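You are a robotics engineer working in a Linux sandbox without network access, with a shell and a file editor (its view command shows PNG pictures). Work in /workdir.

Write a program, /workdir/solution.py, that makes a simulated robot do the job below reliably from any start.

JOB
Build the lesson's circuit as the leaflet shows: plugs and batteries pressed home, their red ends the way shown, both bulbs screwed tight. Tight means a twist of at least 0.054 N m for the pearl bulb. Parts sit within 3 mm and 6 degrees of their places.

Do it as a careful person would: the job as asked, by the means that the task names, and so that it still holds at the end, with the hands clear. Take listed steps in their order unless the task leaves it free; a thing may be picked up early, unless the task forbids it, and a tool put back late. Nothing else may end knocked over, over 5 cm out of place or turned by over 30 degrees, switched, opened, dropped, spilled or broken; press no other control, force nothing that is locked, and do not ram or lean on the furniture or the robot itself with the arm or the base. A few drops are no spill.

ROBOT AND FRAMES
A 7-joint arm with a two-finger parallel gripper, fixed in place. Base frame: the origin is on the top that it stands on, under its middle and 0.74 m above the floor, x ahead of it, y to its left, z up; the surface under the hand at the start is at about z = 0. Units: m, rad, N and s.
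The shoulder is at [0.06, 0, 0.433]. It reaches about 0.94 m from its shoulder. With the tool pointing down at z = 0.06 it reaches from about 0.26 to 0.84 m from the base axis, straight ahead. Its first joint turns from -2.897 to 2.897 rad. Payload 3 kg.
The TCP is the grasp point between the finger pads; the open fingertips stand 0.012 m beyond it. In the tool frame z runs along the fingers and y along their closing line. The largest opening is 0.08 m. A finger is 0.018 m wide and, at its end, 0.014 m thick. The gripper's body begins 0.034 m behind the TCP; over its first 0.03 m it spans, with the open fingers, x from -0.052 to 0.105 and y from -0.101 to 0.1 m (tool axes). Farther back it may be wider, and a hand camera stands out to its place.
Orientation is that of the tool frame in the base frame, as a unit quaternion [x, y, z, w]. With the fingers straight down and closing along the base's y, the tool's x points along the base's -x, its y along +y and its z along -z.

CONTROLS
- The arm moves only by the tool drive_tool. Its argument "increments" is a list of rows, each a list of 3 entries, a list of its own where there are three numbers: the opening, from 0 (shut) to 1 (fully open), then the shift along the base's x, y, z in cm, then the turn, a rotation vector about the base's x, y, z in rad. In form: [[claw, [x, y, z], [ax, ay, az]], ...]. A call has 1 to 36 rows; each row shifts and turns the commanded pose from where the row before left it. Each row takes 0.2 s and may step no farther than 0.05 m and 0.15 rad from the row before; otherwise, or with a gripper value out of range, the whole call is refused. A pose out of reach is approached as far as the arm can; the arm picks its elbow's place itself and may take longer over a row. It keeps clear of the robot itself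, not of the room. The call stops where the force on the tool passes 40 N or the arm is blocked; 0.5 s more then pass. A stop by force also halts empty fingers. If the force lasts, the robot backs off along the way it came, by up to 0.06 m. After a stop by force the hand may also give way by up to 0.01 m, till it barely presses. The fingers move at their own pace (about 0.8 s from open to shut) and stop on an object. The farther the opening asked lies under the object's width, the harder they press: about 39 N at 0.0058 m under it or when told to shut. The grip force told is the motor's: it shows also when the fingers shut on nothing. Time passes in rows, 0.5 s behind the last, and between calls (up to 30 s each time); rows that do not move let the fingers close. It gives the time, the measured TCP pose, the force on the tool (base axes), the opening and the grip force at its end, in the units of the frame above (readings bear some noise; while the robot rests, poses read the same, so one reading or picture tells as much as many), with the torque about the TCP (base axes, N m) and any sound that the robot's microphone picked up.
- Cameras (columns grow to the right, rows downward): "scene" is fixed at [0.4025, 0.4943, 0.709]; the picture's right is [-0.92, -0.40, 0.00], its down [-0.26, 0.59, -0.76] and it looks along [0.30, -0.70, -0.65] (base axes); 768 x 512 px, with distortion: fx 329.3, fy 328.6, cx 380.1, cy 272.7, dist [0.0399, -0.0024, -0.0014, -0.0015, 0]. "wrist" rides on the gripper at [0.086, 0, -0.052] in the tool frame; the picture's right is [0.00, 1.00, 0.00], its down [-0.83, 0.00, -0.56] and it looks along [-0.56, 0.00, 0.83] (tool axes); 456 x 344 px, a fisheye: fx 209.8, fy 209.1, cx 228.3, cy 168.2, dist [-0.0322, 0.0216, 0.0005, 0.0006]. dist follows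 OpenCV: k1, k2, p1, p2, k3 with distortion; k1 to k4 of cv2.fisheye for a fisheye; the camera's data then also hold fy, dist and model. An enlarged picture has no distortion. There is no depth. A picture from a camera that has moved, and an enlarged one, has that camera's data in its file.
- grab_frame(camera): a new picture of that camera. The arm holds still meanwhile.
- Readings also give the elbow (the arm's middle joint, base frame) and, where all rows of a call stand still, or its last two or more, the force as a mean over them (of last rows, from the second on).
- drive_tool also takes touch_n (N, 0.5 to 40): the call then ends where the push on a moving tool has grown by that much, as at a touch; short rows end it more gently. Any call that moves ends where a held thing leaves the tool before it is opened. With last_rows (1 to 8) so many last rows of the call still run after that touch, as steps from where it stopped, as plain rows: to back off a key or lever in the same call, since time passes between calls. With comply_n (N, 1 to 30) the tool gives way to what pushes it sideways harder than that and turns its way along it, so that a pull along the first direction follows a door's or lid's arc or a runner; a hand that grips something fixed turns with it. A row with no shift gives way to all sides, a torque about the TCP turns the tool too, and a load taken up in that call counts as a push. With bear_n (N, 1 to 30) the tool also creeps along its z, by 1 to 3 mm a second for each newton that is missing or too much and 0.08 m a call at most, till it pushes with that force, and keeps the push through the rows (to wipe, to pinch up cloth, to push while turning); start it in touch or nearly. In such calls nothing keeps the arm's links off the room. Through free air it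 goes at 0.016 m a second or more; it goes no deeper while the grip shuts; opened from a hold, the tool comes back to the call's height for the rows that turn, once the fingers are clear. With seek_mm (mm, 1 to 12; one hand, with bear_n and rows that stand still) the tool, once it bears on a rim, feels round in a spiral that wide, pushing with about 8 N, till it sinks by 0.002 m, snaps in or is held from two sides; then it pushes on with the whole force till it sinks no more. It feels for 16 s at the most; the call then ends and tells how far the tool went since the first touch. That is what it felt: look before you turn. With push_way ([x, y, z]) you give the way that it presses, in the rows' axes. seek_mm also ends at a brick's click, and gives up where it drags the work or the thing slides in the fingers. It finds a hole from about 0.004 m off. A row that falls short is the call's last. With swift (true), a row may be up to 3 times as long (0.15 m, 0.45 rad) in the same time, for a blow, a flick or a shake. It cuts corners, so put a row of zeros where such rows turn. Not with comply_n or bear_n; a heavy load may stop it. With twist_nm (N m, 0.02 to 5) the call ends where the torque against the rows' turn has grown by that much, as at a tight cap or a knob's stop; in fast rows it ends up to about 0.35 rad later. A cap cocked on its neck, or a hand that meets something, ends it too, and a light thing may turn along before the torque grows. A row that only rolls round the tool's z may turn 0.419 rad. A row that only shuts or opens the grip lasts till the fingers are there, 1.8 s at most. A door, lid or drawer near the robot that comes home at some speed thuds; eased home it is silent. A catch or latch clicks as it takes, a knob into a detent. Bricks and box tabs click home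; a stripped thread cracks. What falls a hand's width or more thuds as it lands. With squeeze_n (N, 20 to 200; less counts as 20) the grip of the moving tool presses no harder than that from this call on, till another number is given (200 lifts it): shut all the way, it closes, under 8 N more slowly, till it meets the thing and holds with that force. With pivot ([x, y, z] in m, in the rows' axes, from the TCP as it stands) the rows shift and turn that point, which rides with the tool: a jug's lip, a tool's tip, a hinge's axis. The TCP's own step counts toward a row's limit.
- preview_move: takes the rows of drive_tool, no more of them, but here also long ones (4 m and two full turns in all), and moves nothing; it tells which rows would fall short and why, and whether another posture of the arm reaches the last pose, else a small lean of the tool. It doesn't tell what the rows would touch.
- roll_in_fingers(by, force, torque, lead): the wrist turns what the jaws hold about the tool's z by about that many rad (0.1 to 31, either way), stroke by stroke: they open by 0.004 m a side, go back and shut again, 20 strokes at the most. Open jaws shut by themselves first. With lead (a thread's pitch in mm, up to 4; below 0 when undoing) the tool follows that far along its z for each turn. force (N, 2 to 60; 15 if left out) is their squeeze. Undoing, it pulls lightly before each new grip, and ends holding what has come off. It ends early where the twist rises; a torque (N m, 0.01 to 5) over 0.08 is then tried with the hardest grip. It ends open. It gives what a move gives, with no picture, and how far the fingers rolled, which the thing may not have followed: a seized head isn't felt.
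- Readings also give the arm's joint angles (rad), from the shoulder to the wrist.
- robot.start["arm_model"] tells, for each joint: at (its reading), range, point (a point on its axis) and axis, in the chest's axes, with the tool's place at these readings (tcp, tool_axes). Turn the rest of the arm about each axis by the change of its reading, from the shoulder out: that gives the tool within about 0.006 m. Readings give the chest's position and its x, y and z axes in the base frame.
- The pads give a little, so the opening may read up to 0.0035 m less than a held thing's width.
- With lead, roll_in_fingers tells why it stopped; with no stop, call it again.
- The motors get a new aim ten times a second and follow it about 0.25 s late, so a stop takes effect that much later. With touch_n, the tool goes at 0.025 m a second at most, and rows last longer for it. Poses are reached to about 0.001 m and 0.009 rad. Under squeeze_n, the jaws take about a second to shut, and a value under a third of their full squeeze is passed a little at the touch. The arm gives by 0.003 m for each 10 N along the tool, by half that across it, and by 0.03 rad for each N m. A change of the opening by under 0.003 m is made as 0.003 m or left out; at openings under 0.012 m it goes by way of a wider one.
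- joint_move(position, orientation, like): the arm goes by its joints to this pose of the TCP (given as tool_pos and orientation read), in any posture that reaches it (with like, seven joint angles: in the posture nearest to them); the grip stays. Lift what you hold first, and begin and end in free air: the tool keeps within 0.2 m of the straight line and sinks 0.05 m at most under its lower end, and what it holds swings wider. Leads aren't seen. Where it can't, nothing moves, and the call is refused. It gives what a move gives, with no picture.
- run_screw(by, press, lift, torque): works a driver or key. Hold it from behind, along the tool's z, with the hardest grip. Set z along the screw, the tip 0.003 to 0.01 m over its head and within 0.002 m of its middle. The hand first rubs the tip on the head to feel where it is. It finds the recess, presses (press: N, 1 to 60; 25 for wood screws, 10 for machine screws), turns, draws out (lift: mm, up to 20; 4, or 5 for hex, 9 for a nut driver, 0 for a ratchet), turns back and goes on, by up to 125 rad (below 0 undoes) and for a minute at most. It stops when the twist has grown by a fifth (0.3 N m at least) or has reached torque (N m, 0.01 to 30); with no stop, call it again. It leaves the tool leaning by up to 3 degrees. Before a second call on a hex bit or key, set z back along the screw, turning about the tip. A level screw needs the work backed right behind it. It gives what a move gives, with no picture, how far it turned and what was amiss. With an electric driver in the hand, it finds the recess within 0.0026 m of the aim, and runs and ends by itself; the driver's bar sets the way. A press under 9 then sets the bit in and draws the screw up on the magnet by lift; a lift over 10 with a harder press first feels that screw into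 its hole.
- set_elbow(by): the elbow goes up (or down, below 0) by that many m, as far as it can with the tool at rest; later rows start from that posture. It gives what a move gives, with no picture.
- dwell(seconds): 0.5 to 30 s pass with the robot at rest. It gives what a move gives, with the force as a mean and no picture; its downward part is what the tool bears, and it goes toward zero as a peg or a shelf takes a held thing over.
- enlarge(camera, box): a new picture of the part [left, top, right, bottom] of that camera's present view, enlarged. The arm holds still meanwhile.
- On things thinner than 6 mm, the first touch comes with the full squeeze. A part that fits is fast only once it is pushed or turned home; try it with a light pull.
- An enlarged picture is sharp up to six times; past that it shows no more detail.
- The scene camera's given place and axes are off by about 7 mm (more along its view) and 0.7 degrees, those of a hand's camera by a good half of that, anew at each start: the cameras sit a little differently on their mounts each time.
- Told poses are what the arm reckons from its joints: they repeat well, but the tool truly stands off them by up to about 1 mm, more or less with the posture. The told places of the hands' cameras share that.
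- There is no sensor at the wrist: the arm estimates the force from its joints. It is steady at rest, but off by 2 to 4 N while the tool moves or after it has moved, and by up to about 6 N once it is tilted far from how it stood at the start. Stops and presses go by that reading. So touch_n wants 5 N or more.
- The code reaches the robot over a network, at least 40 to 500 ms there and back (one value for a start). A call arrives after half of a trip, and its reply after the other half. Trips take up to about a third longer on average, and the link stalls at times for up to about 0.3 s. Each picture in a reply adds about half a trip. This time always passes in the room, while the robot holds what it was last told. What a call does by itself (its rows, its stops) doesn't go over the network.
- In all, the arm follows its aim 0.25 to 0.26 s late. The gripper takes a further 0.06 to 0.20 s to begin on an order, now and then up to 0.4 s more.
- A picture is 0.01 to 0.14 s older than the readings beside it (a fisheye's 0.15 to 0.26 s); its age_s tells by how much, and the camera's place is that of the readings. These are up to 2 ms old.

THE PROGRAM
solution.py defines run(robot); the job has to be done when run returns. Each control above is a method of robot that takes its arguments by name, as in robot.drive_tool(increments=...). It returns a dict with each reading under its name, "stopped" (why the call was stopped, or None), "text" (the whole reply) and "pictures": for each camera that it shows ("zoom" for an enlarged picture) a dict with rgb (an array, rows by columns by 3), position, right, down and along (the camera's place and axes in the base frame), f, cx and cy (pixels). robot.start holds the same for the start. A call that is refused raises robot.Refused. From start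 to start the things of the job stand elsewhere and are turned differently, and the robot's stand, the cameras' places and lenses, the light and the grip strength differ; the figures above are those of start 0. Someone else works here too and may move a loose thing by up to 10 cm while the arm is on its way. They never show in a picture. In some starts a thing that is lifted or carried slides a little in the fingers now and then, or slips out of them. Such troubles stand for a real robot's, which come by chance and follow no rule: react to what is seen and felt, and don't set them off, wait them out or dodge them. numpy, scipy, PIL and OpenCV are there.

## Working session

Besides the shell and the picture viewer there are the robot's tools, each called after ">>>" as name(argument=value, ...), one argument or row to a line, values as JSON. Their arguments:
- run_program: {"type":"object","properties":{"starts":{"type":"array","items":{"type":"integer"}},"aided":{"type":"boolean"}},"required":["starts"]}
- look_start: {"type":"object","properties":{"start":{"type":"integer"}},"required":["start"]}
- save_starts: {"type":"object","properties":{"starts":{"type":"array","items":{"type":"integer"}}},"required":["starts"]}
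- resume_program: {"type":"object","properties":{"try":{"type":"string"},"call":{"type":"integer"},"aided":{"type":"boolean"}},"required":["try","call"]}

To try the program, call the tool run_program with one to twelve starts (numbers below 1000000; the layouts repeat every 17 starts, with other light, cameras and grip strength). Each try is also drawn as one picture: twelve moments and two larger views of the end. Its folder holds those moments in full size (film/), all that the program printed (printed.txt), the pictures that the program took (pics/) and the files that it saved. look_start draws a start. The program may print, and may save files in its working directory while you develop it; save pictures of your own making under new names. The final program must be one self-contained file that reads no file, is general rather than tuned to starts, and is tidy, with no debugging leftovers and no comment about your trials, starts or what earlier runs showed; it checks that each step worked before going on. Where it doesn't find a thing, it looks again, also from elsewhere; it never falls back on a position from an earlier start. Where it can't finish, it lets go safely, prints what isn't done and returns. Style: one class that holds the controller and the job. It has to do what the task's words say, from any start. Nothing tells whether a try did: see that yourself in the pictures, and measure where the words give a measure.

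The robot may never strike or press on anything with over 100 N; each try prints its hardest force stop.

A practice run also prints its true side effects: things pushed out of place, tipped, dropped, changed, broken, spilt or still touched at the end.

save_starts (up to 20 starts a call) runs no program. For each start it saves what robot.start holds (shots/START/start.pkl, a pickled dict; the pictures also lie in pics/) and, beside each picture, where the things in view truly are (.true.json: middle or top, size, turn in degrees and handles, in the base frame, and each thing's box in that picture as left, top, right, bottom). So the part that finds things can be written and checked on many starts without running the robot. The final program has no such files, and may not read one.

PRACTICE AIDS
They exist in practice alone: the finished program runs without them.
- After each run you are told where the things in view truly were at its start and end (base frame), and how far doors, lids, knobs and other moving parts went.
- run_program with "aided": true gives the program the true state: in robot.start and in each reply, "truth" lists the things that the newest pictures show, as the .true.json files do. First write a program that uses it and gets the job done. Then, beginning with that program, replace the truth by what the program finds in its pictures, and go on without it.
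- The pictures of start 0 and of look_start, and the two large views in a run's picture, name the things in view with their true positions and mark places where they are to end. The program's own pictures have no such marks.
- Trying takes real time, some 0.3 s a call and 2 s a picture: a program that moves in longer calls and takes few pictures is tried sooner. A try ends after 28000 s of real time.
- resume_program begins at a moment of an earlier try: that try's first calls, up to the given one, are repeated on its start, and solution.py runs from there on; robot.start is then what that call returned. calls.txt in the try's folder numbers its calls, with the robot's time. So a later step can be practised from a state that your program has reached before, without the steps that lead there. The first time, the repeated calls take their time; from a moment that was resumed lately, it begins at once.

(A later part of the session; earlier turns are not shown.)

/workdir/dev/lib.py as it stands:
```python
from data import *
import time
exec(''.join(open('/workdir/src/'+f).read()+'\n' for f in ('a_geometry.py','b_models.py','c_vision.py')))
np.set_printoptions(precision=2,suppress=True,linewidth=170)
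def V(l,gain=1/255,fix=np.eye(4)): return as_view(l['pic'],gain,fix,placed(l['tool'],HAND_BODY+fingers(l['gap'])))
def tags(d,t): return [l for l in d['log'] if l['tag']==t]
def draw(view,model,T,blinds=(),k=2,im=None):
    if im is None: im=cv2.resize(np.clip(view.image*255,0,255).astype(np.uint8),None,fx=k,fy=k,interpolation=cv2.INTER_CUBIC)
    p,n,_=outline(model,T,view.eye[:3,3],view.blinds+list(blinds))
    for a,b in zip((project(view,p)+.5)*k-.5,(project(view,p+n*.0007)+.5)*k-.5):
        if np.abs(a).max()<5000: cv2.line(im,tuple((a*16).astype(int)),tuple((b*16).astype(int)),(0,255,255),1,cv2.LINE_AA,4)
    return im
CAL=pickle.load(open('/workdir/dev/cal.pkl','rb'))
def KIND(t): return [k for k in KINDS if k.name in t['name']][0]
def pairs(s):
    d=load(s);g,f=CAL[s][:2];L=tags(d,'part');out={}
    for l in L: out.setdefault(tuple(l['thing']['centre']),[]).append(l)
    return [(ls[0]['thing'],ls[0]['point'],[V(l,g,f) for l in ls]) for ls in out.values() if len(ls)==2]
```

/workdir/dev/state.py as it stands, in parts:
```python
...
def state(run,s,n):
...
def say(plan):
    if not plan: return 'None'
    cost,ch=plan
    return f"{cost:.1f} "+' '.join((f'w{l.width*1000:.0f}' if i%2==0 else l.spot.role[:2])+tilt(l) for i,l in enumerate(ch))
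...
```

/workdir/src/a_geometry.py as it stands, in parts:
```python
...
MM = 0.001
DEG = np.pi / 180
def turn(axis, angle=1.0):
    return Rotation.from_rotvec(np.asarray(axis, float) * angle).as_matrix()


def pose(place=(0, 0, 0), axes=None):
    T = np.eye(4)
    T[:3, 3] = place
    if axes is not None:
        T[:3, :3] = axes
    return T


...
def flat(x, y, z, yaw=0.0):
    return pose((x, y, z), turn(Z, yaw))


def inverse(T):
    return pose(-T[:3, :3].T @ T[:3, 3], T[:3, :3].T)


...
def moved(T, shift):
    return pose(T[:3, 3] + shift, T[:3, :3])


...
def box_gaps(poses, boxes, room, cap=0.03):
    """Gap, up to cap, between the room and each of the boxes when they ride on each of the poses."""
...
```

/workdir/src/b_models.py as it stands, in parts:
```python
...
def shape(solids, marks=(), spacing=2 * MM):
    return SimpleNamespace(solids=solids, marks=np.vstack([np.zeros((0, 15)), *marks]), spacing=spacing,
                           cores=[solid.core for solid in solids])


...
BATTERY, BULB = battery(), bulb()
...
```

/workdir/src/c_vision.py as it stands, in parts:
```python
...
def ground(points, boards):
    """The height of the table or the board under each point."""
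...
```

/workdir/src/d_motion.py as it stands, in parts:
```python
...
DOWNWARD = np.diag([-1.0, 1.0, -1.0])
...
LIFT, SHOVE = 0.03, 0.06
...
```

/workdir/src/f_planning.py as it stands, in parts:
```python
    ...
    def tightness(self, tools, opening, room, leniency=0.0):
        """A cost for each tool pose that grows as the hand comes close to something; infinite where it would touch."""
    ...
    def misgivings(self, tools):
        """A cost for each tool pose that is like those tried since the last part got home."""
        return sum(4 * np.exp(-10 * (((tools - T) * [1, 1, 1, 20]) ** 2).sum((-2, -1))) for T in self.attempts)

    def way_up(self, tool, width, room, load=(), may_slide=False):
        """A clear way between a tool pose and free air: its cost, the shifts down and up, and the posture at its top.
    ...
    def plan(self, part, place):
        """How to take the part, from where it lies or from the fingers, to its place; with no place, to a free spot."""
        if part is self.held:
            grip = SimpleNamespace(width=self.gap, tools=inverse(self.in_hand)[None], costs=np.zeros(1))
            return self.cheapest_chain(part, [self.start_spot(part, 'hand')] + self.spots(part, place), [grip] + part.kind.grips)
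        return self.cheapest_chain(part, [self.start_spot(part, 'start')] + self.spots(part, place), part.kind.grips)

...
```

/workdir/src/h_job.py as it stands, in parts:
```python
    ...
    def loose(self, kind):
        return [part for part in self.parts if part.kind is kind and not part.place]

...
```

```bash
cd /workdir && cat src/c_vision.py
```

```text
# ---------------------------------------------------------------- pictures

def lens_pixels(lens, points):
    """Pixels in a camera's plain picture of points given in its own frame."""
    matrix = np.array([[lens['f'], 0, lens['cx']], [0, lens.get('fy', lens['f']), lens['cy']], [0, 0, 1]])
    bend = cv2.fisheye.projectPoints if lens.get('model') == 'fisheye' else cv2.projectPoints
    pixels = bend(points.reshape(-1, 1, 3), np.zeros(3), np.zeros(3), matrix, lens.get('dist', np.zeros(4)))[0]
    return pixels.reshape(-1, 2)


def camera_pose(picture):
    axes = np.column_stack([picture[name] for name in ('right', 'down', 'along')])
    return pose(picture['position'], Rotation.from_matrix(axes).as_matrix())


def as_view(picture, gain, fix, blinds):
    """An enlarged picture, with its colours balanced and its camera's place corrected."""
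    image = cv2.GaussianBlur(picture['rgb'].astype(np.float32) * np.float32(gain), (0, 0), 0.7)
    return SimpleNamespace(image=image, eye=camera_pose(picture) @ fix, focal=picture['f'], blinds=blinds,
                           centre=np.array([picture['cx'], picture['cy']]) - 0.5)


def project(view, points):
    local = (points - view.eye[:3, 3]) @ view.eye[:3, :3]
    return local[..., :2] / np.maximum(local[..., 2:], MM) * view.focal + view.centre


def on_level(view, pixels, height):
    """The points of the given height that the pixels show."""
    pixels = np.asarray(pixels, float)
    rays = np.concatenate([(pixels - view.centre) / view.focal, np.ones_like(pixels[..., :1])], -1) @ view.eye[:3, :3].T
    return view.eye[:3, 3] + rays * (height - view.eye[2, 3]) / np.minimum(rays[..., 2:], -0.05)


def inside(view, pixels, margin=3):
    return ((pixels > margin) & (pixels < np.array(view.image.shape[1::-1]) - 1 - margin)).all(-1)


def sample(image, pixels):
    return cv2.remap(image, pixels.astype(np.float32), None, cv2.INTER_LINEAR, borderMode=cv2.BORDER_REPLICATE)


def from_above(view, frame, reach, height, cell=MM):
    """The level of the given height as seen in the view: its colours, its points, and which of them are in view."""
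    x, y = np.meshgrid(np.arange(-reach[0], reach[0], cell), np.arange(-reach[1], reach[1], cell))
    points = apply(frame, np.dstack([x, y, 0 * x]))
    points[..., 2] = height
    pixels = project(view, points)
    return sample(view.image, pixels), points, inside(view, pixels)


def tints(colours):
    red, green, blue = colours[..., 0], colours[..., 1], colours[..., 2]
    total = red + green + blue + 0.12
    return (red - blue) / total, (2 * green - red - blue) / (1.73 * total), np.log(total)


def likeness(tint, paint):
    """From 0 to 1: how well the tints go with the paint."""
    (a, b, level), (u, v, pale, deep, dark, bright) = tint, np.moveaxis(paint, -1, 0)
    share = np.clip((a * u + b * v) / (u * u + v * v), pale, deep)
    off = ((a - share * u) ** 2 + (b - share * v) ** 2) / 0.03 ** 2 + ((level - np.clip(level, dark, bright)) / 0.2) ** 2
    return 1 / (1 + off * off / 4)


def blobs(mask, smallest, largest):
    """The pixels, as column and row, of each connected patch whose area lies within the limits."""
    count, labels, stats, _ = cv2.connectedComponentsWithStats(mask.astype(np.uint8))
    return [np.argwhere(labels == k)[:, ::-1] for k in range(1, count) if smallest <= stats[k, 4] <= largest]


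# ---------------------------------------------------------------- fitting shapes to pictures

def outline(model, T, eye, blinds=()):
    """Points on the edges of the model that the eye sees, their outward normals and the paints within them."""
    own = apply(inverse(T), eye)
    ahead = unit(-own)
    right = unit(np.cross(ahead, np.eye(3)[np.argmin(np.abs(ahead))]))
    basis = np.array([right, np.cross(ahead, right)])
    rows = [model.marks[np.einsum('ni,ni->n', unit(own - model.marks[:, :3]), model.marks[:, 6:9]) > 0.2]]
    for solid in model.solids:
        rays = solid.points - own
        seen = rays @ basis.T * np.linalg.norm(own) / np.maximum(rays @ ahead, MM)[:, None]
        hull = cv2.convexHull(seen.astype(np.float32) * 1000, clockwise=True, returnPoints=False)[:, 0]
        points, ways = along(np.c_[seen, solid.points][hull], model.spacing)
        rows.append(np.c_[points[:, 2:], ways[:, 2:], np.zeros((len(ways), 3)), np.tile(solid.paint, (len(ways), 1))])
    rows = np.vstack(rows)
    points = apply(T, rows[:, :3])
    normals = unit(np.cross(points - eye, rows[:, 3:6] @ T[:3, :3].T))
    clear = ~hidden(points, eye, *stacked(placed(T, model.cores) + list(blinds)))
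    return points[clear], normals[clear], rows[clear, 9:].astype(np.float32)


def find_edges(view, model, T, reach, blinds):
    """For each point of the model's outline, the offset to the likeliest edge in the view and its quality."""
    points, normals, paints = outline(model, T, view.eye[:3, 3], view.blinds + blinds)
    shown = inside(view, project(view, points))
    points, normals, paints = points[shown], normals[shown], paints[shown]
    if not len(points):
        return points, normals, np.zeros(0), np.zeros(0), np.zeros(0)
    pixel = (points - view.eye[:3, 3]) @ view.eye[:3, 2] / view.focal
    step = np.maximum(0.8 * pixel, reach / 10)
    count = int(2 * reach / step.min()) + 5
    offsets = step[:, None] * np.arange(-count, count + 1)
    colours = sample(view.image, project(view, points[:, None] + offsets[..., None] * normals[:, None]))
    like = likeness(tints(colours), paints[:, None])
    slope = np.linalg.norm(colours[:, 2:] - colours[:, :-2], axis=-1) / (colours.mean((1, 2)) + 0.2)[:, None]
    before, here, after = slope[:, 1:-3], slope[:, 2:-2], slope[:, 3:-1]
    offsets = offsets[:, 3:-3] + step[:, None] * np.clip((after - before) / (4 * here - 2 * after - 2 * before + 1e-6), -1, 1)
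    within, beyond = np.maximum(like[:, :-6], like[:, 1:-5]), np.minimum(like[:, 6:], like[:, 5:-1])
    quality = (here >= np.maximum(before, after)) * here ** 2 / (here ** 2 + 0.06 ** 2) * (0.3 + 0.7 * within)
    merit = quality * (1.4 - beyond) * here ** 0.3 * np.exp(-0.5 * (offsets / np.maximum(reach, step[:, None])) ** 2)
    best = np.arange(len(points)), merit.argmax(1)
    return points, normals, offsets[best], quality[best], pixel


def fit(model, T, views, reaches, slack, axes=np.eye(3), blinds=(), expected=None, calibrate=False):
    """Moves the pose till the model's edges lie on the views' edges; returns it and each edge point's support.

    The slack is the spread, along and about the axes, round the expected pose. Several views may each be off a
    little. With calibrate, the error that their cameras have in common is found and taken out of them.
    """
    expected = T if expected is None else expected
    wobble = 0.5 * MM if len(views) > 1 else 1e-6
    prior = np.diag(1 / np.r_[slack, np.repeat([0.01, 0.02] if calibrate else [1e-6, 1e-6], 3), [wobble] * 3 * len(views)])
    prior[:6, :6] = prior[:6, :6] @ np.kron(np.eye(2), axes.T)
    shifts = np.zeros((len(views), 3))
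    for reach in np.multiply(reaches, MM):
        found = []
        for k, view in enumerate(views):
            seen, R = moved(T, shifts[k]), view.eye[:3, :3]
            points, normals, offsets, qualities, pixel = find_edges(view, model, seen, reach, list(blinds))
            rows = np.c_[normals, np.cross(points - seen[:3, 3], normals), -normals @ R,
                         np.cross(normals, points - view.eye[:3, 3]) @ R, np.kron(np.eye(len(views))[k], normals)]
            found.append((rows, offsets, qualities, 0.2 * MM + 0.6 * pixel))
        rows, offsets, qualities, spreads = map(np.concatenate, zip(*found))
        pull = prior @ np.r_[difference(expected, T), np.zeros(6), -shifts.ravel()]
        step = np.zeros(len(prior))
        for width in (1.0, 0.6, 0.3):
            scale = np.maximum(spreads, width * reach)
            weights = np.sqrt(qualities) / (1 + ((offsets - rows @ step) / scale) ** 2) / (2 * scale)
            system = np.vstack([rows * weights[:, None], prior])
            step = np.linalg.solve(system.T @ system, system.T @ np.r_[offsets * weights, pull])
        T, shifts = nudged(T, step[:6]), shifts + step[12:].reshape(-1, 3)
        for view in views if calibrate else ():
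            view.eye = view.eye @ nudged(np.eye(4), step[6:12])
    return T, qualities * np.exp(-0.5 * ((offsets - rows @ step) / (1.5 * spreads)) ** 2)


def merit(found):
    return (found[1] - 0.4).sum()


def agreement(found):
    return found[1].sum() / max(len(found[1]), 40)


def painted(kind, T, views):
    """From 0 to 1: whether each of the thing's paints shows where it should."""
    shares = []
    for solid in kind.rough.solids:
        middle = solid.points.mean(0)
        points = apply(T, middle + np.array([0.3, 0.55, 0.8])[:, None, None] * (solid.points - middle))
        shares.append(max(likeness(tints(sample(view.image, project(view, points))), solid.paint).mean() for view in views))
    return min(1.0, min(shares) / 0.2)


LOOSE = (0.02, 0.02, 0.02, 0.5, 0.5, 0.5)
RESTING = (0.02, 0.02, 0.7 * MM, 0.004, 0.004, 0.5)


# ---------------------------------------------------------------- finding things

def spot_panel(view):
    """The panel's rough pose from the pattern of its brass rings, or None."""
    middle = on_level(view, np.array(view.image.shape[1::-1]) / 2, PANEL_TOP)
    colours, points, shown = from_above(view, pose(middle), (0.35, 0.35), PANEL_TOP)
    blueness = np.log(colours[..., 2] + 0.05) - np.log(colours[..., :2].mean(-1) + 0.05)
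    brass = cv2.GaussianBlur(blueness, (0, 0), 7) - cv2.GaussianBlur(blueness, (0, 0), 2.5)
    spots = points[shown & (brass > 0.05) & (brass == ndimage.maximum_filter(brass, 25))]
    spots = spots[:, 0] + 1j * spots[:, 1]
    rings = (RINGS[:, 0] + 1j * RINGS[:, 1]) * MM
    best = (0, None, None)
    for first, second in itertools.permutations(spots, 2):
        if abs(abs(second - first) - 2 * PIN_OFFSET * MM) < 3 * MM:
            trials = first + (second - first) / abs(second - first) * (rings - rings[::2, None])
            misses = np.abs(trials[..., None] - spots)
            votes = np.exp(-(misses.min(2) / 0.008) ** 2).sum(1)
            if votes.max() > best[0]:
                best = (votes.max(), misses[votes.argmax()].min(1) < 0.01, spots[misses[votes.argmax()].argmin(1)])
    votes, good, found = best
    if votes < 15:
        return None
    yaw = np.angle(np.vdot(rings[good] - rings[good].mean(), found[good] - found[good].mean()))
    place = found[good].mean() - rings[good].mean() * np.exp(1j * yaw)
    return flat(place.real, place.imag, 0, yaw)


def edge_maps(view, tolerance):
    """For each of eight directions, how sharp an edge across it lies within the tolerance; stacked one below another."""
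    level = cv2.blur(view.image.mean(2), (15, 15)) + 0.2
    dx, dy = (cv2.Sobel(view.image, -1, *order, scale=0.2) for order in ((1, 0), (0, 1)))
    xx, xy, yy = (cv2.blur((a * b).sum(2), (3, 3)) / level ** 2 for a, b in ((dx, dx), (dx, dy), (dy, dy)))
    size = 2 * int(tolerance) + 1
    window = cv2.getStructuringElement(cv2.MORPH_ELLIPSE, (size, size))
    maps = []
    for angle in np.arange(8, dtype=np.float32) * np.float32(np.pi / 4):
        across = (xx - yy) * np.cos(angle) + 2 * xy * np.sin(angle)
        sharp = np.maximum(across / (xx + yy + 0.07 ** 2), 0) ** 2
        maps.append(cv2.blur(cv2.dilate(sharp, window), (size, size)))
    return np.vstack(maps)


def ground(points, boards):
    """The height of the table or the board under each point."""
    heights = np.zeros(np.shape(points)[:-1])
    for board in boards:
        over = (np.abs(apply(inverse(board.pose), points)[..., :2]) < board.kind.boxes[0][1][:2]).all(-1)
        heights = np.where(over, board.kind.top, heights)
    return heights


def settled(kind, T, boards):
    """The nearest pose in which the thing rests on what is under it."""
    def tip(rest):
        return np.arccos(np.clip(T[2, :3] @ rest[0], -1, 1)) - rest[1] * DEG
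    rest = min(kind.rests, key=lambda rest: abs(tip(rest)))
    axes = turn(unit(np.cross(T[:3, :3] @ rest[0], Z)), tip(rest)) @ T[:3, :3]
    return pose((*T[:2, 3], ground(T[:3, 3], boards) + rest[2] * MM), axes)


def guesses(kind, views, near, boards, taken):
    """The likeliest rough poses of a kind of thing close to a point: those at rest, and any."""
    steps = np.arange(-24, 25, 3) * MM
    places = np.array(list(itertools.product(near[0] + steps, near[1] + steps, np.array([0, 10, 19, -9]) * MM)))
    lifts = places[:, 2].copy()
    places[:, 2] = ground(places, boards) + kind.rests[0][2] * MM + lifts
    free = np.all([places[:, 2] > 5 * MM] + [np.linalg.norm(places - other, axis=1) > 0.013 for other in taken], 0)
    places, lifts = places[free], lifts[free]
    scores = np.zeros((len(kind.attitudes), len(places)))
    paints = np.array([solid.paint for solid in kind.rough.solids])
    for view in views:
        eye, down = view.eye[:3, 3], np.array([0, len(view.image)])
        depth, depths = (near - eye) @ view.eye[:3, 2], (places - eye) @ view.eye[:3, 2]
        edges, tint = edge_maps(view, 1.5 * MM * view.focal / depth), tints(view.image)
        colours = np.vstack([cv2.blur(likeness(tint, paint), (5, 5)) for paint in paints])
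        middles, scales = project(view, places)[:, None], (depth / depths)[:, None, None]
        for k, attitude in enumerate(kind.attitudes):
            points, normals, within = outline(kind.rough, pose(near, attitude), eye)
            pixels = project(view, points)
            outward = project(view, points + 2.5 * MM * normals) - pixels
            at = middles + (pixels - project(view, near)) * scales
            direction = np.round(np.arctan2(outward[:, 1], outward[:, 0]) / (np.pi / 8))[:, None] % 8 * down
            layer = np.abs(within[:, None] - paints).sum(2).argmin(1)[:, None] * down
            score = (sample(edges, at + direction) + 0.6 * sample(colours, at + (layer - outward))
                     - 0.3 * sample(colours, at + (layer + outward)))
            scores[k] += (score * inside(view, at)).mean(1)
    level = np.array([np.allclose(settled(kind, pose(axes=R), [])[:3, :3], R, atol=0.01) for R in kind.attitudes])
    return [[pose(places[table[k].argmax()], kind.attitudes[k]) for k in np.argsort(-table.max(1))[:4]]
            for table in (scores * level[:, None] * (lifts == 0), scores)]


def locate(kind, views, near, boards, blinds, taken=()):
    """The best fit of a kind of thing close to a point; one at rest is preferred to one that leans."""
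    def refine(model, T, reaches, resting):
        start = settled(kind, T, boards) if resting else T
        return fit(model, start, views, reaches, RESTING if resting else LOOSE, blinds=blinds)

    best = []
    for resting, starts in zip((True, False), guesses(kind, views, near, boards, taken)):
        rough = sorted((refine(kind.rough, T, (3, 2, 1.5, 1), resting) for T in starts), key=merit)
        starts = [T @ twin for T, _ in rough[-1:] for twin in kind.twins] + [T for T, _ in best]
        best.append(max((refine(kind.shape, T, (2, 1.2, 0.8, 0.5), resting) for T in starts), key=merit))
    lying, leaning = best
    off = difference(leaning[0], settled(kind, leaning[0], boards))
    if abs(off[2]) < 5 * MM and np.linalg.norm(off[3:]) < 7 * DEG:
        return max(lying, refine(kind.shape, leaning[0], (2, 1.2, 0.8, 0.5), True), key=merit)
    return leaning if merit(leaning) > merit(lying) + 0.12 * abs(merit(lying)) + 4 else lying


def conviction(kind, found, views):
    """How surely a fit shows that kind of thing; edges that it would have hidden from view count against it."""
    edges = sum(len(outline(kind.shape, found[0], view.eye[:3, 3])[0]) for view in views)
    return (merit(found) - 0.2 * (edges - len(found[1]))) / np.sqrt(edges + 1) * painted(kind, found[0], views)


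def identify(views, near, boards, blinds, taken):
    """The part that lies close to a point, away from the places taken, or None."""
    around = [tints(from_above(view, pose(near), (0.035, 0.035), near[2])[0]) for view in views]
    slabs, parts = stacked([placed(board.pose, board.kind.boxes)[0] for board in boards]), []
    for kind in KINDS:
        if min((likeness(tint, kind.paint) > 0.5).sum() for tint in around) > 100:
            found = locate(kind, views, near, boards, blinds, taken)
            if (all(np.linalg.norm(found[0][:3, 3] - other) > 0.012 for other in taken)
                    and box_gaps([found[0]], kind.boxes[:1], slabs).min() > -4 * MM):
                parts.append(new_part(kind, found[0], conviction(kind, found, views)))
    return max((part for part in parts if part.conviction > 1.3), key=lambda part: part.conviction, default=None)


def new_part(kind, T, sureness, place=None):
    return SimpleNamespace(kind=kind, pose=T, conviction=sureness, place=place, done=False)


def spot_racks(view, frame):
    """Rough poses of the wooden rectangles that the view shows whole."""
    colours, points, shown = from_above(view, frame, (0.3, 0.3), RACK_TOP, 2 * MM)
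    wood = cv2.morphologyEx((shown & (likeness(tints(colours), PAINTS['wood']) > 0.5)).astype(np.uint8),
                            cv2.MORPH_OPEN, np.ones((4, 4)))
    found = []
    for blob in blobs(wood, 7000, 16000):
        corners = cv2.boxPoints(cv2.minAreaRect(points[blob[:, 1], blob[:, 0], :2].astype(np.float32)))
        short, long = sorted(np.diff(corners[:3], axis=0), key=np.linalg.norm)
        if np.allclose(np.linalg.norm([short, long], axis=1), (0.2, 0.26), atol=0.025):
            found.append(flat(*corners.mean(0), 0, np.arctan2(short[1], short[0])))
    return found


def spot_leaflet(view, panel):
    """The middle of the leaflet's foot behind the panel: the nearest long line at which the table turns into paper."""
    best, foot = 0.0, panel @ flat(0, 0.13, 0)
    for yaw in np.arange(-15, 15.1, 0.5) * DEG:
        colours, _, shown = from_above(view, panel @ flat(0, 0.19, 0, yaw), (0.08, 0.07), 0)
        level = np.log(colours.sum(2) + 0.12)
        rise = np.percentile((level[4:] - level[:-4]) * (shown[4:] & shown[:-4]), 30, axis=1)
        if rise.max() > best:
            row = np.argmax(rise > 0.6 * rise.max())
            best, foot = rise.max(), panel @ flat(0, 0.19, 0, yaw) @ flat(0, row * MM - 0.069, 0)
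    x, z = np.meshgrid(np.arange(-360, 361), np.arange(4, 100, 2))
    pixels = project(view, apply(foot @ LEAFLET_LEAN, np.dstack([x, 0 * x, z]) * MM))
    level = ndimage.median_filter(np.percentile(np.log(sample(view.image, pixels).sum(2) + 0.12), 90, axis=0), 21)
    shown = inside(view, pixels).mean(0) > 0.5
    rise = (level[8:] - level[:-8]) * (shown[8:] & shown[:-8])
    left = np.argmax(rise[:-LEAFLET_WIDTH] - rise[LEAFLET_WIDTH:])
    return foot @ flat((x[0, left + 4] + LEAFLET_WIDTH / 2) * MM, 0, 0)


def strangers(view, frame, reach, boards, blinds):
    """What stands out from the table and the boards: a mask of small things, one of bulky ones, and their points."""
    def disk(size):
        return cv2.getStructuringElement(cv2.MORPH_ELLIPSE, (size, size))

    def tidy(mask, *steps):
        for operation, size in steps:
            mask = cv2.morphologyEx(mask.astype(np.uint8), operation, disk(size))
        return mask > 0

    colours, points, shown = from_above(view, frame, reach, RACK_TOP, 2 * MM)
    shown &= ~hidden(points.reshape(-1, 3), view.eye[:3, 3], *stacked(view.blinds + blinds)).reshape(shown.shape)
    tint, heights = tints(colours), ground(points, boards)
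    like = {name: likeness(tint, paint) > 0.5 for name, paint in PAINTS.items()}
    vivid = shown & np.any([like[name] for name in ('blue', 'navy', 'green', 'yellow', 'orange', 'red')], 0) & ~like['wood']
    neutral = shown & (np.hypot(tint[0], tint[1]) < 0.07)
    rim = tidy(heights > 0, (cv2.MORPH_GRADIENT, 5))
    dark = neutral & (cv2.morphologyEx(tint[2], cv2.MORPH_BLACKHAT, disk(25)) > 0.5) & (tint[2] < 0.1)
    pale = neutral & (cv2.morphologyEx(tint[2], cv2.MORPH_TOPHAT, disk(17)) > 0.12)
    bulky = np.zeros_like(vivid)
    for blob in blobs(tidy(vivid, (cv2.MORPH_CLOSE, 3), (cv2.MORPH_OPEN, 3)), 1400, np.inf):
        bulky[blob[:, 1], blob[:, 0]] = True
    mask = vivid | dark | (pale & (heights < PANEL_TOP)) | (neutral & (heights == RACK_TOP) & ~rim)
    return tidy(mask & ~tidy(bulky, (cv2.MORPH_DILATE, 5)), (cv2.MORPH_CLOSE, 3), (cv2.MORPH_OPEN, 4)), bulky, points


def likeliest(chart, things, boards, tried):
    """The most thing-like spot of a chart that no known thing explains: its score and its point.

    The spots tried so far come with the share of its score that each keeps.
    """
    mask = chart.mask.astype(np.float32)
    pixels = project(chart.view, chart.points)
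    known = np.zeros(chart.view.image.shape[:2], np.uint8)
    for thing in things:
        outer = apply(thing.pose, np.vstack([solid.points for solid in thing.kind.shape.solids]))
        cv2.fillConvexPoly(known, cv2.convexHull(np.clip(project(chart.view, outer), -9999, 9999).astype(np.int32)), 1)
    mask *= cv2.dilate(sample(known, pixels), np.ones((5, 5))) == 0
    score = cv2.GaussianBlur(mask, (0, 0), 3) + cv2.GaussianBlur(mask, (0, 0), 6) - cv2.GaussianBlur(mask, (0, 0), 14)
    beside = point_gaps(chart.points, *stacked([placed(board.pose, board.kind.boxes)[0] for board in boards]))
    score *= np.where((beside < 0.045).sum(-1) > 1, 0.25, 1.0)
    for point, share in tried:
        score[np.linalg.norm(chart.points[..., :2] - point[:2], axis=-1) < 0.018] *= share
    peak = np.unravel_index(score.argmax(), score.shape)
    return score[peak], chart.points[peak]
```

```bash
cd /workdir && cat stage/trace.py dev/state.py dev/t36.py dev/logs.py; ls dev runs | head -120
```

```text
# ======== practice tracing
import pickle, time, traceback
np.set_printoptions(precision=1, suppress=True, linewidth=200)
LOG = []
STOP_AFTER = None
_fit = fit
LAST = {}


def fit(model, T, views, *a, **k):
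    found = _fit(model, T, views, *a, **k)
    LAST.update(model=model, start=T, found=found)
    return found


_likeliest, LEADS_SEEN = likeliest, []


def likeliest(*a):
    LEADS_SEEN.append(_likeliest(*a))
    return LEADS_SEEN[-1]


def tl(T):
    return '%s%d' % ('^' if T[2, 0] > 0 else 'v', np.degrees(np.arccos(min(1, -T[2, 2]))))


class Traced(CircuitBuilder):
    calls = peak = 0
    clock = 0
    seen, fresh, recent = {}, [], None

    def say(self, *a):
        print('[%d %.0fs]' % (self.calls, self.clock), *a)

    def call(self, control, **arguments):
        self.calls += 1
        try:
            reply = super().call(control, **arguments)
        except Setback as e:
            self.say('   refused', e)
            raise
        self.clock = reply.get('clock', self.clock)
        self.last = reply
        self.peak = max(self.peak, self.load)
        if control == 'enlarge':
            pic = dict(reply['pictures']['zoom'])
            pic['rgb'] = cv2.imencode('.jpg', pic['rgb'], [cv2.IMWRITE_JPEG_QUALITY, 97])[1]
            import sys
            self.watch(reply.get('truth'))
            LOG.append(dict(n=self.calls, pic=pic, tool=self.tool, gap=self.gap, gain=self.gain, fix=self.fix, by=sys._getframe(2).f_code.co_name,
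                            held=self.held and self.held.kind.name, in_hand=self.in_hand, truth=reply.get('truth'),
                            boards=[b.pose for b in self.boards], clutter=list(self.clutter), leaflet=self.leaflet, parts=[(p.kind.name, p.pose.copy()) for p in self.parts if p is not self.held]))
        elif control == 'roll_in_fingers' or reply.get('stopped') or reply.get('heard') or 'short' in reply.get('text', ''):
            self.say('     ', control, 'z %.1f' % (self.tool[2, 3] * 1000), 'F', np.array(reply['force']), 'gap %.1f' % (self.gap * 1000), str(reply.get('stopped'))[:70], np.array(reply.get('the tool went since the first touch', [])) * 1000, reply['text'][reply['text'].find('short') - 60:][:250] if 'short' in reply['text'] else '', reply.get('heard') or '', reply.get('fingers rolled', ''))
        return reply

    def result(self, name):
        T = LAST['found'][0]
        LOG[-1]['fit'] = T
        self.say('  ', name, 'agree %.2f n %d' % (agreement(LAST['found']), len(LAST['found'][1])), 'moved', difference(T, LAST['start']) * 1000)

    def inspect(self, point):
        part = super().inspect(point)
        self.say('inspect', apply(inverse(self.panel.pose), point)[:2] * 1000, [(p.kind.name, (p.pose[:3, 3] * 1000).round(1).tolist(), p.pose[2, :3].round(2).tolist(), round(float(p.conviction), 1)) for p in [part] if p], 'lead %.2f' % max([s for s, q in LEADS_SEEN[-30:] if q is point] + [0]))
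        return part

    def chart(self, zone, view):
        self.say('chart', apply(inverse(self.panel.pose), zone[:3, 3])[:2] * 1000)
        return super().chart(zone, view)

    def standing_at(self, place, views):
        part = super().standing_at(place, views)
        self.say('   standing', place.kind.name, part and '%.1f' % ((part.pose[2, 3] - part.kind.home) * 1000), 'agree %.2f' % agreement(LAST['found']))
        return part

    def refind(self, board):
        r = super().refind(board)
        self.say('   refind', r, 'agree %.2f' % agreement(LAST['found']))
        return r

    def watch(self, truth):
        for t in truth or ():
            c = np.array(t['centre'])
            if t['name'] in self.seen and np.linalg.norm(c - self.tool[:3, 3]) > 0.04 and min(np.linalg.norm(c - o) for o in self.seen[t['name']]) > 0.004:
                if not (self.recent and self.recent in t['name'] and any(np.linalg.norm(c - p.pose[:3, 3]) < 0.014 for p in self.parts)):
                    self.say('!! truth', t['name'], t['centre'], 'tilt', t['tilt'], 'yaw', t['yaw'])
            self.fresh.append((t['name'], c))
        for n, c in self.fresh:
            self.seen.setdefault(n, []).append(c)
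        self.fresh = []
        self.recent = self.held.kind.name if self.held else self.recent

    def confirm(self, part):
        try:
            super().confirm(part)
        finally:
            self.result('confirm')

    def sight_held(self):
        before = self.in_hand
        super().sight_held()
        LOG[-1]['fit'] = self.tool @ self.in_hand
        self.say('   held agree %.2f' % agreement(LAST['found']), 'gap %.1f' % (self.gap * 1000), 'change', difference(self.in_hand, before) * 1000)

    def sight_board(self, board, point):
        try:
            return super().sight_board(board, point)
        finally:
            self.result('board')

    def pick(self, part, link):
        self.say('PICK', part.kind.name, 'w%.0f' % (link.width * 1000), tl(link.tool), 'at', link.tool[:3, 3] * 1000, 'arm %.1f' % link.way.cost, 'slide' if len(link.way.up) > 2 else '')
        super().pick(part, link)

    def put(self, link, place):
        self.say('PUT', link.spot.role, tl(link.tool), 'at', link.tool[:3, 3] * 1000, 'arm %.1f' % link.way.cost)
        super().put(link, place)

    def lower(self, height):
        left = super().lower(height)
        self.say('   lower left %.1f' % (left * 1000), 'F', np.array(self.last['force']))
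        return left

    def push_home(self, height):
        n = self.calls
        self.peak = 0
        super().push_home(height)
        self.say('   push', 'snap' in self.heard, 'steps', self.calls - n - 1, 'peak %.0f' % self.peak, 'above home %.1f' % ((self.tool[2, 3] - height) * 1000))

    def press(self, part):
        self.say('PRESS', part.kind.name)
        super().press(part)

    def shove(self, part, move):
        self.say('SHOVE', part.kind.name, move.tool[:3, 3] * 1000, move.push * 1000)
        super().shove(part, move)

    def plan_fastening(self, part):
        link = super().plan_fastening(part)
        self.say('   fastening', tl(link.tool), 'arm %.1f' % link.way.cost)
        return link

    def screw(self, part):
        self.say('SCREW')
        super().screw(part)


def run(robot):
    b = Traced(robot)
    b.watch(robot.start.get('truth'))
    import builtins
    lines = []
    b.say = lambda *a: lines.append(' '.join(['[%d %.0fs]' % (b.calls, b.clock), *map(str, a)]))
    globals()['print'] = lambda *a: (lines.append(' '.join(map(str, a))), builtins.print(*a))
    try:
        b.build()
    except Exception:
        print(traceback.format_exc()[-1200:])
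    pickle.dump(LOG, open('log.pkl', 'wb'))
    print('END calls', b.calls, 'pics', len(LOG), 'clock %.0f' % b.clock, 'cpu %.0f' % time.process_time(), 'open', len(b.open_places()))
    open('trace.txt', 'w').write('\n'.join(lines) + '\n')
import sys,pickle,time,os
from types import SimpleNamespace
src=''.join(open('/workdir/src/'+f).read()+'\n' for f in sorted(os.listdir('/workdir/src')) if f.endswith('.py'))
exec(src)
np.set_printoptions(precision=2,suppress=True,linewidth=170)
KN={k.name:k for k in KINDS}
def state(run,s,n):
    L=pickle.load(open(f'/workdir/runs/{run:03d}_start{s}/log.pkl','rb'))
    l=min(L,key=lambda l:abs(l['n']-n))
    b=CircuitBuilder(SimpleNamespace(start=pickle.load(open(f'/workdir/shots/{s%17}/start.pkl','rb'))))
    b.boards=[SimpleNamespace(kind=k,pose=o) for k,o in zip([PANEL]+RACKS,l['boards'])];b.panel=b.boards[0];b.leaflet=l['leaflet']
    b.clutter=l.get('clutter',[])
    for name,T in l['parts']:
        p=new_part(KN[name],T,5)
        for pl in b.places:
            if pl.kind is p.kind and np.linalg.norm((b.panel.pose@pl.pose)[:3,3]-T[:3,3])<.012: p.place=pl;p.done=True
        b.parts.append(p)
    return b
def tilt(l): 
    T=l.tool; return '%s%d'%('^' if T[2,0]>0 else 'v',np.degrees(np.arccos(min(1,-T[2,2]))))
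def say(plan):
    if not plan: return 'None'
    cost,ch=plan
    return f"{cost:.1f} "+' '.join((f'w{l.width*1000:.0f}' if i%2==0 else l.spot.role[:2])+tilt(l) for i,l in enumerate(ch))
def plans(b,name):
    for pl in b.open_places():
        if pl.kind.name==name:
            for p in b.loose(pl.kind): print(name,p.pose[:3,3]*1000,'->',(b.panel.pose@pl.pose)[:2,3]*1000,say(b.plan(p,pl)),'| free:',say(b.plan(p,None)))
from state import *
b=state(17,8,932); b.parts.append(new_part(BATTERY,b.panel.pose@b.places[-2].pose,5,b.places[-2])); b.parts[-1].done=True
plans(b,'battery')
b=state(17,6,899); plans(b,'bulb'); t=time.time(); m=b.plan_shove(b.loose(BULB)[0]); print(m.tool[:3,3],m.push,m.way.cost,time.time()-t)
b=state(17,2,631); plans(b,'yellow lamp')
b=state(17,10,913); plans(b,'link')
pl=b.places[10]; p=new_part(LINK,moved(b.panel.pose@pl.pose,.006*Z),5,pl); b.parts.append(p); l=b.plan_fastening(p); print(tilt(l),l.way.cost, apply(inverse(p.pose)@l.tool,[[9*MM,0,.012],[-9*MM,0,.012]])*1000)
from lib import *
import sys
def LOAD(run,s):
    L=pickle.load(open(f'/workdir/runs/{run:03d}_start{s}/log.pkl','rb'))
    for l in L: l['pic']['rgb']=cv2.imdecode(l['pic']['rgb'],1)
    return L
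def VV(l): return V(l,l['gain'],l['fix'])
KN={k.name:k for k in KINDS}
def show(l,k=1,kind=None):
    v=VV(l); im=cv2.resize(np.clip(v.image*255,0,255).astype(np.uint8),None,fx=k,fy=k,interpolation=cv2.INTER_CUBIC)
    if 'fit' in l:
        T=l['fit']
        if l['by']=='sight_held': m=KN[l['held']].shape
        elif l['by']=='sight_board':
            i=np.argmin([np.linalg.norm(b[:3,3]-T[:3,3]) for b in l['boards']]); m=PANEL.shape if i==0 else RACKS[i-1].shape
        else: m=KN[min(l['parts'],key=lambda p:np.linalg.norm(p[1][:3,3]-T[:3,3]))[0]].shape
        im=draw(v,m,T,k=k,im=im)
    cv2.putText(im,'%d %s'%(l['n'],l['by']),(5,22),0,0.7,(255,0,255),2)
    return im
if __name__=='__main__':
    L=LOAD(int(sys.argv[1]),int(sys.argv[2])); ns=[int(a) for a in sys.argv[3:]]
    ls=[min(L,key=lambda l:abs(l['n']-n)) for n in ns]
    sheet([show(l) for l in ls],'a.png',min(len(ls),3),520 if len(ls)>2 else None)
dev:
base.py
cal.pkl
cal0.py
conf.pkl
data.py
exp.py
fits.pkl
handview.py
ident.pkl
kin.py
lib.py
logs.py
names.py
parts.pkl
plansim.py
reachrows.pkl
sheet.py
state.py
t1.py
t10.py
t11.py
t12.py
t13.py
t2.py
t20.py
t21.py
t22.py
t23.py
t24.py
t3.py
t30.py
t31.py
t32.py
t33.py
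t34.py
t35.py
t36.py
t37.py
t4.py
t5.py
t6.py
t7.py
t8.py
t9.py
tops.py
vis.py

runs:
002_start1
003_start1
004_start1
005_start3
006_start1
007_start9
008_start1
009_start1
010_start1
011_start16
012_start1
012_start16
013_start0
013_start9
014_start1
014_start10
014_start11
014_start12
014_start13
014_start2
014_start3
014_start4
014_start5
014_start6
014_start7
014_start8
015_start14
015_start15
015_start16
016_start0
016_start1
017_start0
017_start1
017_start10
017_start11
017_start2
017_start3
017_start4
017_start5
017_start6
017_start7
017_start8
017_start9
018_start2
019_start2
020_start10
021_start10
022_start6
```

```bash
cd /workdir/dev && cat > t38.py <<'E'
from state import *
b=state(17,6,899); part=b.loose(BULB)[0]
print([ (p.kind.name,(p.pose[:3,3]*1000).round(1)) for p in b.parts if not p.place], part.pose[:3,2])
print('boards',[ (x.pose[:2,3]*1000, np.degrees(np.arctan2(x.pose[1,0],x.pose[0,0]))) for x in b.boards])
print('in rack', (inverse(b.boards[2].pose)@part.pose)[:3,3]*1000,(inverse(b.boards[2].pose)@part.pose)[:3,2])
self=b
room, start, options = self.room(part), part.pose, []
level = ground(start[:3, 3], self.boards)
corners = np.vstack([solid.points for solid in part.kind.shape.solids]) @ start[:3, :3].T
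for heading in np.arange(0, 360, 5) * DEG:
    frame = flat(*start[:2, 3], level, heading)
    track = np.linspace(0, SHOVE, 7)[:, None] * frame[:3, 0]
    slid = [moved(start, shift + 3 * MM * Z) for shift in track[1:]]
    g=box_gaps(slid, part.kind.boxes, room).min()
    if g > -MM and ground(slid[-1][:3, 3], self.boards) == level:
        behind = (corners @ frame[:3, 0]).min() - 13 * MM
        cs=[]
        for yaw, aside in itertools.product((0, np.pi), (-10, -5, 0, 5, 10)):
            tool = frame @ pose((behind, aside * MM, 14 * MM), turn(Z, yaw) @ DOWNWARD)
            cost = self.tightness(np.array([moved(tool, shift) for shift in track]), 0, room).max()
            cs.append(cost)
            options.append((cost + abs(aside) / 10 + self.misgivings(tool), tool, track[-1]))
        print(round(heading/DEG),round(g*1000,1),np.array(cs))
for cost, tool, push in sorted(options, key=lambda option: option[0])[:40]:
    down, up = self.way_up(tool, 0, room), self.way_up(moved(tool, push), 0, room)
    part.pose = moved(start, push)
    print(cost,tool[:3,3]*1000,push*1000,down.cost,up.cost,say(self.plan(part,None)))
    part.pose=start
E
OMP_NUM_THREADS=1 python t38.py; python logs.py 17 6 899 905
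```

```text
[('battery', array([399.9,  -2.7,  29. ])), ('battery', array([333.4, -45. ,  29.2])), ('bulb', array([ 214.6, -102.3,    8. ]))] [-0.96 -0.2   0.19]
boards [(array([274.9 , 299.39]), np.float64(-87.51942407043155)), (array([317.88, 591.24]), np.float64(89.77973665579125)), (array([305.19,   4.56]), np.float64(-94.32713131744782))]
in rack [113.4  -82.26   8.  ] [ 0.28 -0.94  0.19]
0 -0.9 [inf inf inf inf inf inf inf inf inf inf]
175 2.1 [inf inf inf inf inf inf inf inf inf inf]
180 2.1 [inf inf inf inf inf inf inf inf inf inf]
185 2.1 [inf inf inf inf inf inf inf inf inf inf]
190 2.1 [inf inf inf inf inf inf inf inf inf inf]
195 2.1 [inf inf inf inf inf inf inf inf inf inf]
200 2.1 [inf inf inf inf inf inf inf inf inf inf]
205 2.1 [inf inf inf inf inf inf inf inf inf inf]
210 2.1 [inf inf inf inf inf inf inf inf inf inf]
215 2.1 [inf inf inf inf inf inf inf inf inf inf]
220 2.1 [inf inf inf inf inf inf inf inf inf inf]
225 2.1 [inf inf inf inf inf inf inf inf inf inf]
230 2.1 [inf inf inf inf inf inf inf inf inf inf]
235 2.1 [inf inf inf inf inf inf inf inf inf inf]
240 2.1 [inf inf inf inf inf inf inf inf inf inf]
245 2.1 [inf inf inf inf inf inf inf inf inf inf]
250 2.1 [inf inf inf inf inf inf inf inf inf inf]
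255 2.1 [inf inf inf inf inf inf inf inf inf inf]
260 2.1 [inf inf inf inf inf inf inf inf inf inf]
265 2.1 [inf inf inf inf inf inf inf inf inf inf]
270 2.1 [inf inf inf inf inf inf inf inf inf inf]
275 2.1 [inf inf inf inf inf inf inf inf inf inf]
280 2.1 [inf inf inf inf inf inf inf inf inf inf]
285 2.1 [inf inf inf inf inf inf inf inf inf inf]
290 2.1 [inf inf inf inf inf inf inf inf inf inf]
295 2.1 [inf inf inf inf inf inf inf inf inf inf]
300 2.1 [inf inf inf inf inf inf inf inf inf inf]
305 2.1 [inf inf inf inf inf inf inf inf inf inf]
310 2.1 [inf inf inf inf inf inf inf inf inf inf]
315 2.1 [inf inf inf inf inf inf inf inf inf inf]
320 2.1 [inf inf inf inf inf inf inf inf inf inf]
325 2.1 [inf inf inf inf inf inf inf inf inf inf]
330 2.1 [inf inf inf inf inf inf inf inf inf inf]
335 2.1 [inf inf inf inf inf inf inf inf inf inf]
340 2.1 [inf inf inf inf inf inf inf inf inf inf]
345 2.1 [inf inf inf inf inf inf inf inf inf inf]
350 2.1 [inf inf inf inf inf inf inf inf inf inf]
355 2.1 [inf inf inf inf inf inf inf inf inf inf]
inf [ 193.04 -112.3    14.  ] [60.  0.  0.] inf inf 21.2 w27v4 pav4
inf [ 193.04 -107.3    14.  ] [60.  0.  0.] inf inf 21.2 w27v4 pav4
inf [ 193.04 -102.3    14.  ] [60.  0.  0.] inf inf 21.2 w27v4 pav4
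inf [193.04 -97.3   14.  ] [60.  0.  0.] inf inf 21.2 w27v4 pav4
inf [193.04 -92.3   14.  ] [60.  0.  0.] inf inf 21.2 w27v4 pav4
inf [ 193.04 -112.3    14.  ] [60.  0.  0.] inf 1.5026331705578644 21.2 w27v4 pav4
inf [ 193.04 -107.3    14.  ] [60.  0.  0.] inf 1.5074271211717758 21.2 w27v4 pav4
inf [ 193.04 -102.3    14.  ] [60.  0.  0.] inf 1.526737821437999 21.2 w27v4 pav4
inf [193.04 -97.3   14.  ] [60.  0.  0.] inf 1.607302992139072 21.2 w27v4 pav4
inf [193.04 -92.3   14.  ] [60.  0.  0.] inf 1.6021743285865293 21.2 w27v4 pav4
inf [247.34 -95.13  14.  ] [-59.77   5.23   0.  ] 1.6798459397532461 inf None
inf [ 246.9  -100.11   14.  ] [-59.77   5.23   0.  ] 1.7001038727608289 inf None
inf [ 246.47 -105.09   14.  ] [-59.77   5.23   0.  ] 1.6166867380265344 inf None
inf [ 246.03 -110.07   14.  ] [-59.77   5.23   0.  ] 1.6280953064026642 inf None
inf [ 245.6  -115.05   14.  ] [-59.77   5.23   0.  ] 1.548625961782737 inf None
inf [247.34 -95.13  14.  ] [-59.77   5.23   0.  ] inf inf None
inf [ 246.9  -100.11   14.  ] [-59.77   5.23   0.  ] inf inf None
inf [ 246.47 -105.09   14.  ] [-59.77   5.23   0.  ] inf inf None
inf [ 246.03 -110.07   14.  ] [-59.77   5.23   0.  ] inf inf None
inf [ 245.6  -115.05   14.  ] [-59.77   5.23   0.  ] inf inf None
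inf [246.84 -92.3   14.  ] [-60.   0.   0.] 1.7323376828700647 inf None
inf [246.84 -97.3   14.  ] [-60.   0.   0.] 1.6466836227279202 inf None
inf [ 246.84 -102.3    14.  ] [-60.   0.   0.] 1.6457420572158812 inf None
inf [ 246.84 -107.3    14.  ] [-60.   0.   0.] 1.6425575872570684 inf None
inf [ 246.84 -112.3    14.  ] [-60.   0.   0.] 1.5367827501152915 inf None
inf [246.84 -92.3   14.  ] [-60.   0.   0.] inf inf None
inf [246.84 -97.3   14.  ] [-60.   0.   0.] inf inf None
inf [ 246.84 -102.3    14.  ] [-60.   0.   0.] inf inf None
inf [ 246.84 -107.3    14.  ] [-60.   0.   0.] inf inf None
inf [ 246.84 -112.3    14.  ] [-60.   0.   0.] inf inf None
inf [245.98 -89.52  14.  ] [-59.77  -5.23   0.  ] 1.7287638780105803 inf None
inf [246.42 -94.5   14.  ] [-59.77  -5.23   0.  ] 1.7081583128368019 inf None
inf [246.85 -99.48  14.  ] [-59.77  -5.23   0.  ] 1.7012307535298832 inf None
inf [ 247.29 -104.46   14.  ] [-59.77  -5.23   0.  ] 1.5932559897009035 inf None
inf [ 247.73 -109.44   14.  ] [-59.77  -5.23   0.  ] 1.5679710319456046 inf None
inf [245.98 -89.52  14.  ] [-59.77  -5.23   0.  ] inf inf None
inf [246.42 -94.5   14.  ] [-59.77  -5.23   0.  ] inf inf None
inf [246.85 -99.48  14.  ] [-59.77  -5.23   0.  ] inf inf None
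inf [ 247.29 -104.46   14.  ] [-59.77  -5.23   0.  ] inf inf None
inf [ 247.73 -109.44   14.  ] [-59.77  -5.23   0.  ] inf inf None
```

```bash
cd /workdir/dev && ls -la ../pics/a.png ../runs/017_start6/film | head -30
```

```text
-rw-r--r-- 1 agent agent 367015 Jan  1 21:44 ../pics/a.png

../runs/017_start6/film:
total 2516
drwxr-xr-x 2 agent agent   4096 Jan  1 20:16 .
drwxr-xr-x 4 agent agent   4096 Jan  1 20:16 ..
-rw-r--r-- 1 agent agent 225821 Jan  1  1970 00_0s.png
-rw-r--r-- 1 agent agent 204196 Jan  1  1970 01_47s.png
-rw-r--r-- 1 agent agent 208397 Jan  1  1970 02_106s.png
-rw-r--r-- 1 agent agent 204632 Jan  1  1970 03_171s.png
-rw-r--r-- 1 agent agent 213988 Jan  1  1970 04_283s.png
-rw-r--r-- 1 agent agent 215316 Jan  1  1970 05_439s.png
-rw-r--r-- 1 agent agent 213689 Jan  1  1970 06_704s.png
-rw-r--r-- 1 agent agent 212712 Jan  1  1970 07_868s.png
-rw-r--r-- 1 agent agent 196970 Jan  1  1970 08_1067s.png
-rw-r--r-- 1 agent agent 210479 Jan  1  1970 09_1326s.png
-rw-r--r-- 1 agent agent 211944 Jan  1  1970 10_1657s.png
-rw-r--r-- 1 agent agent 225412 Jan  1  1970 11_1973s.png
```

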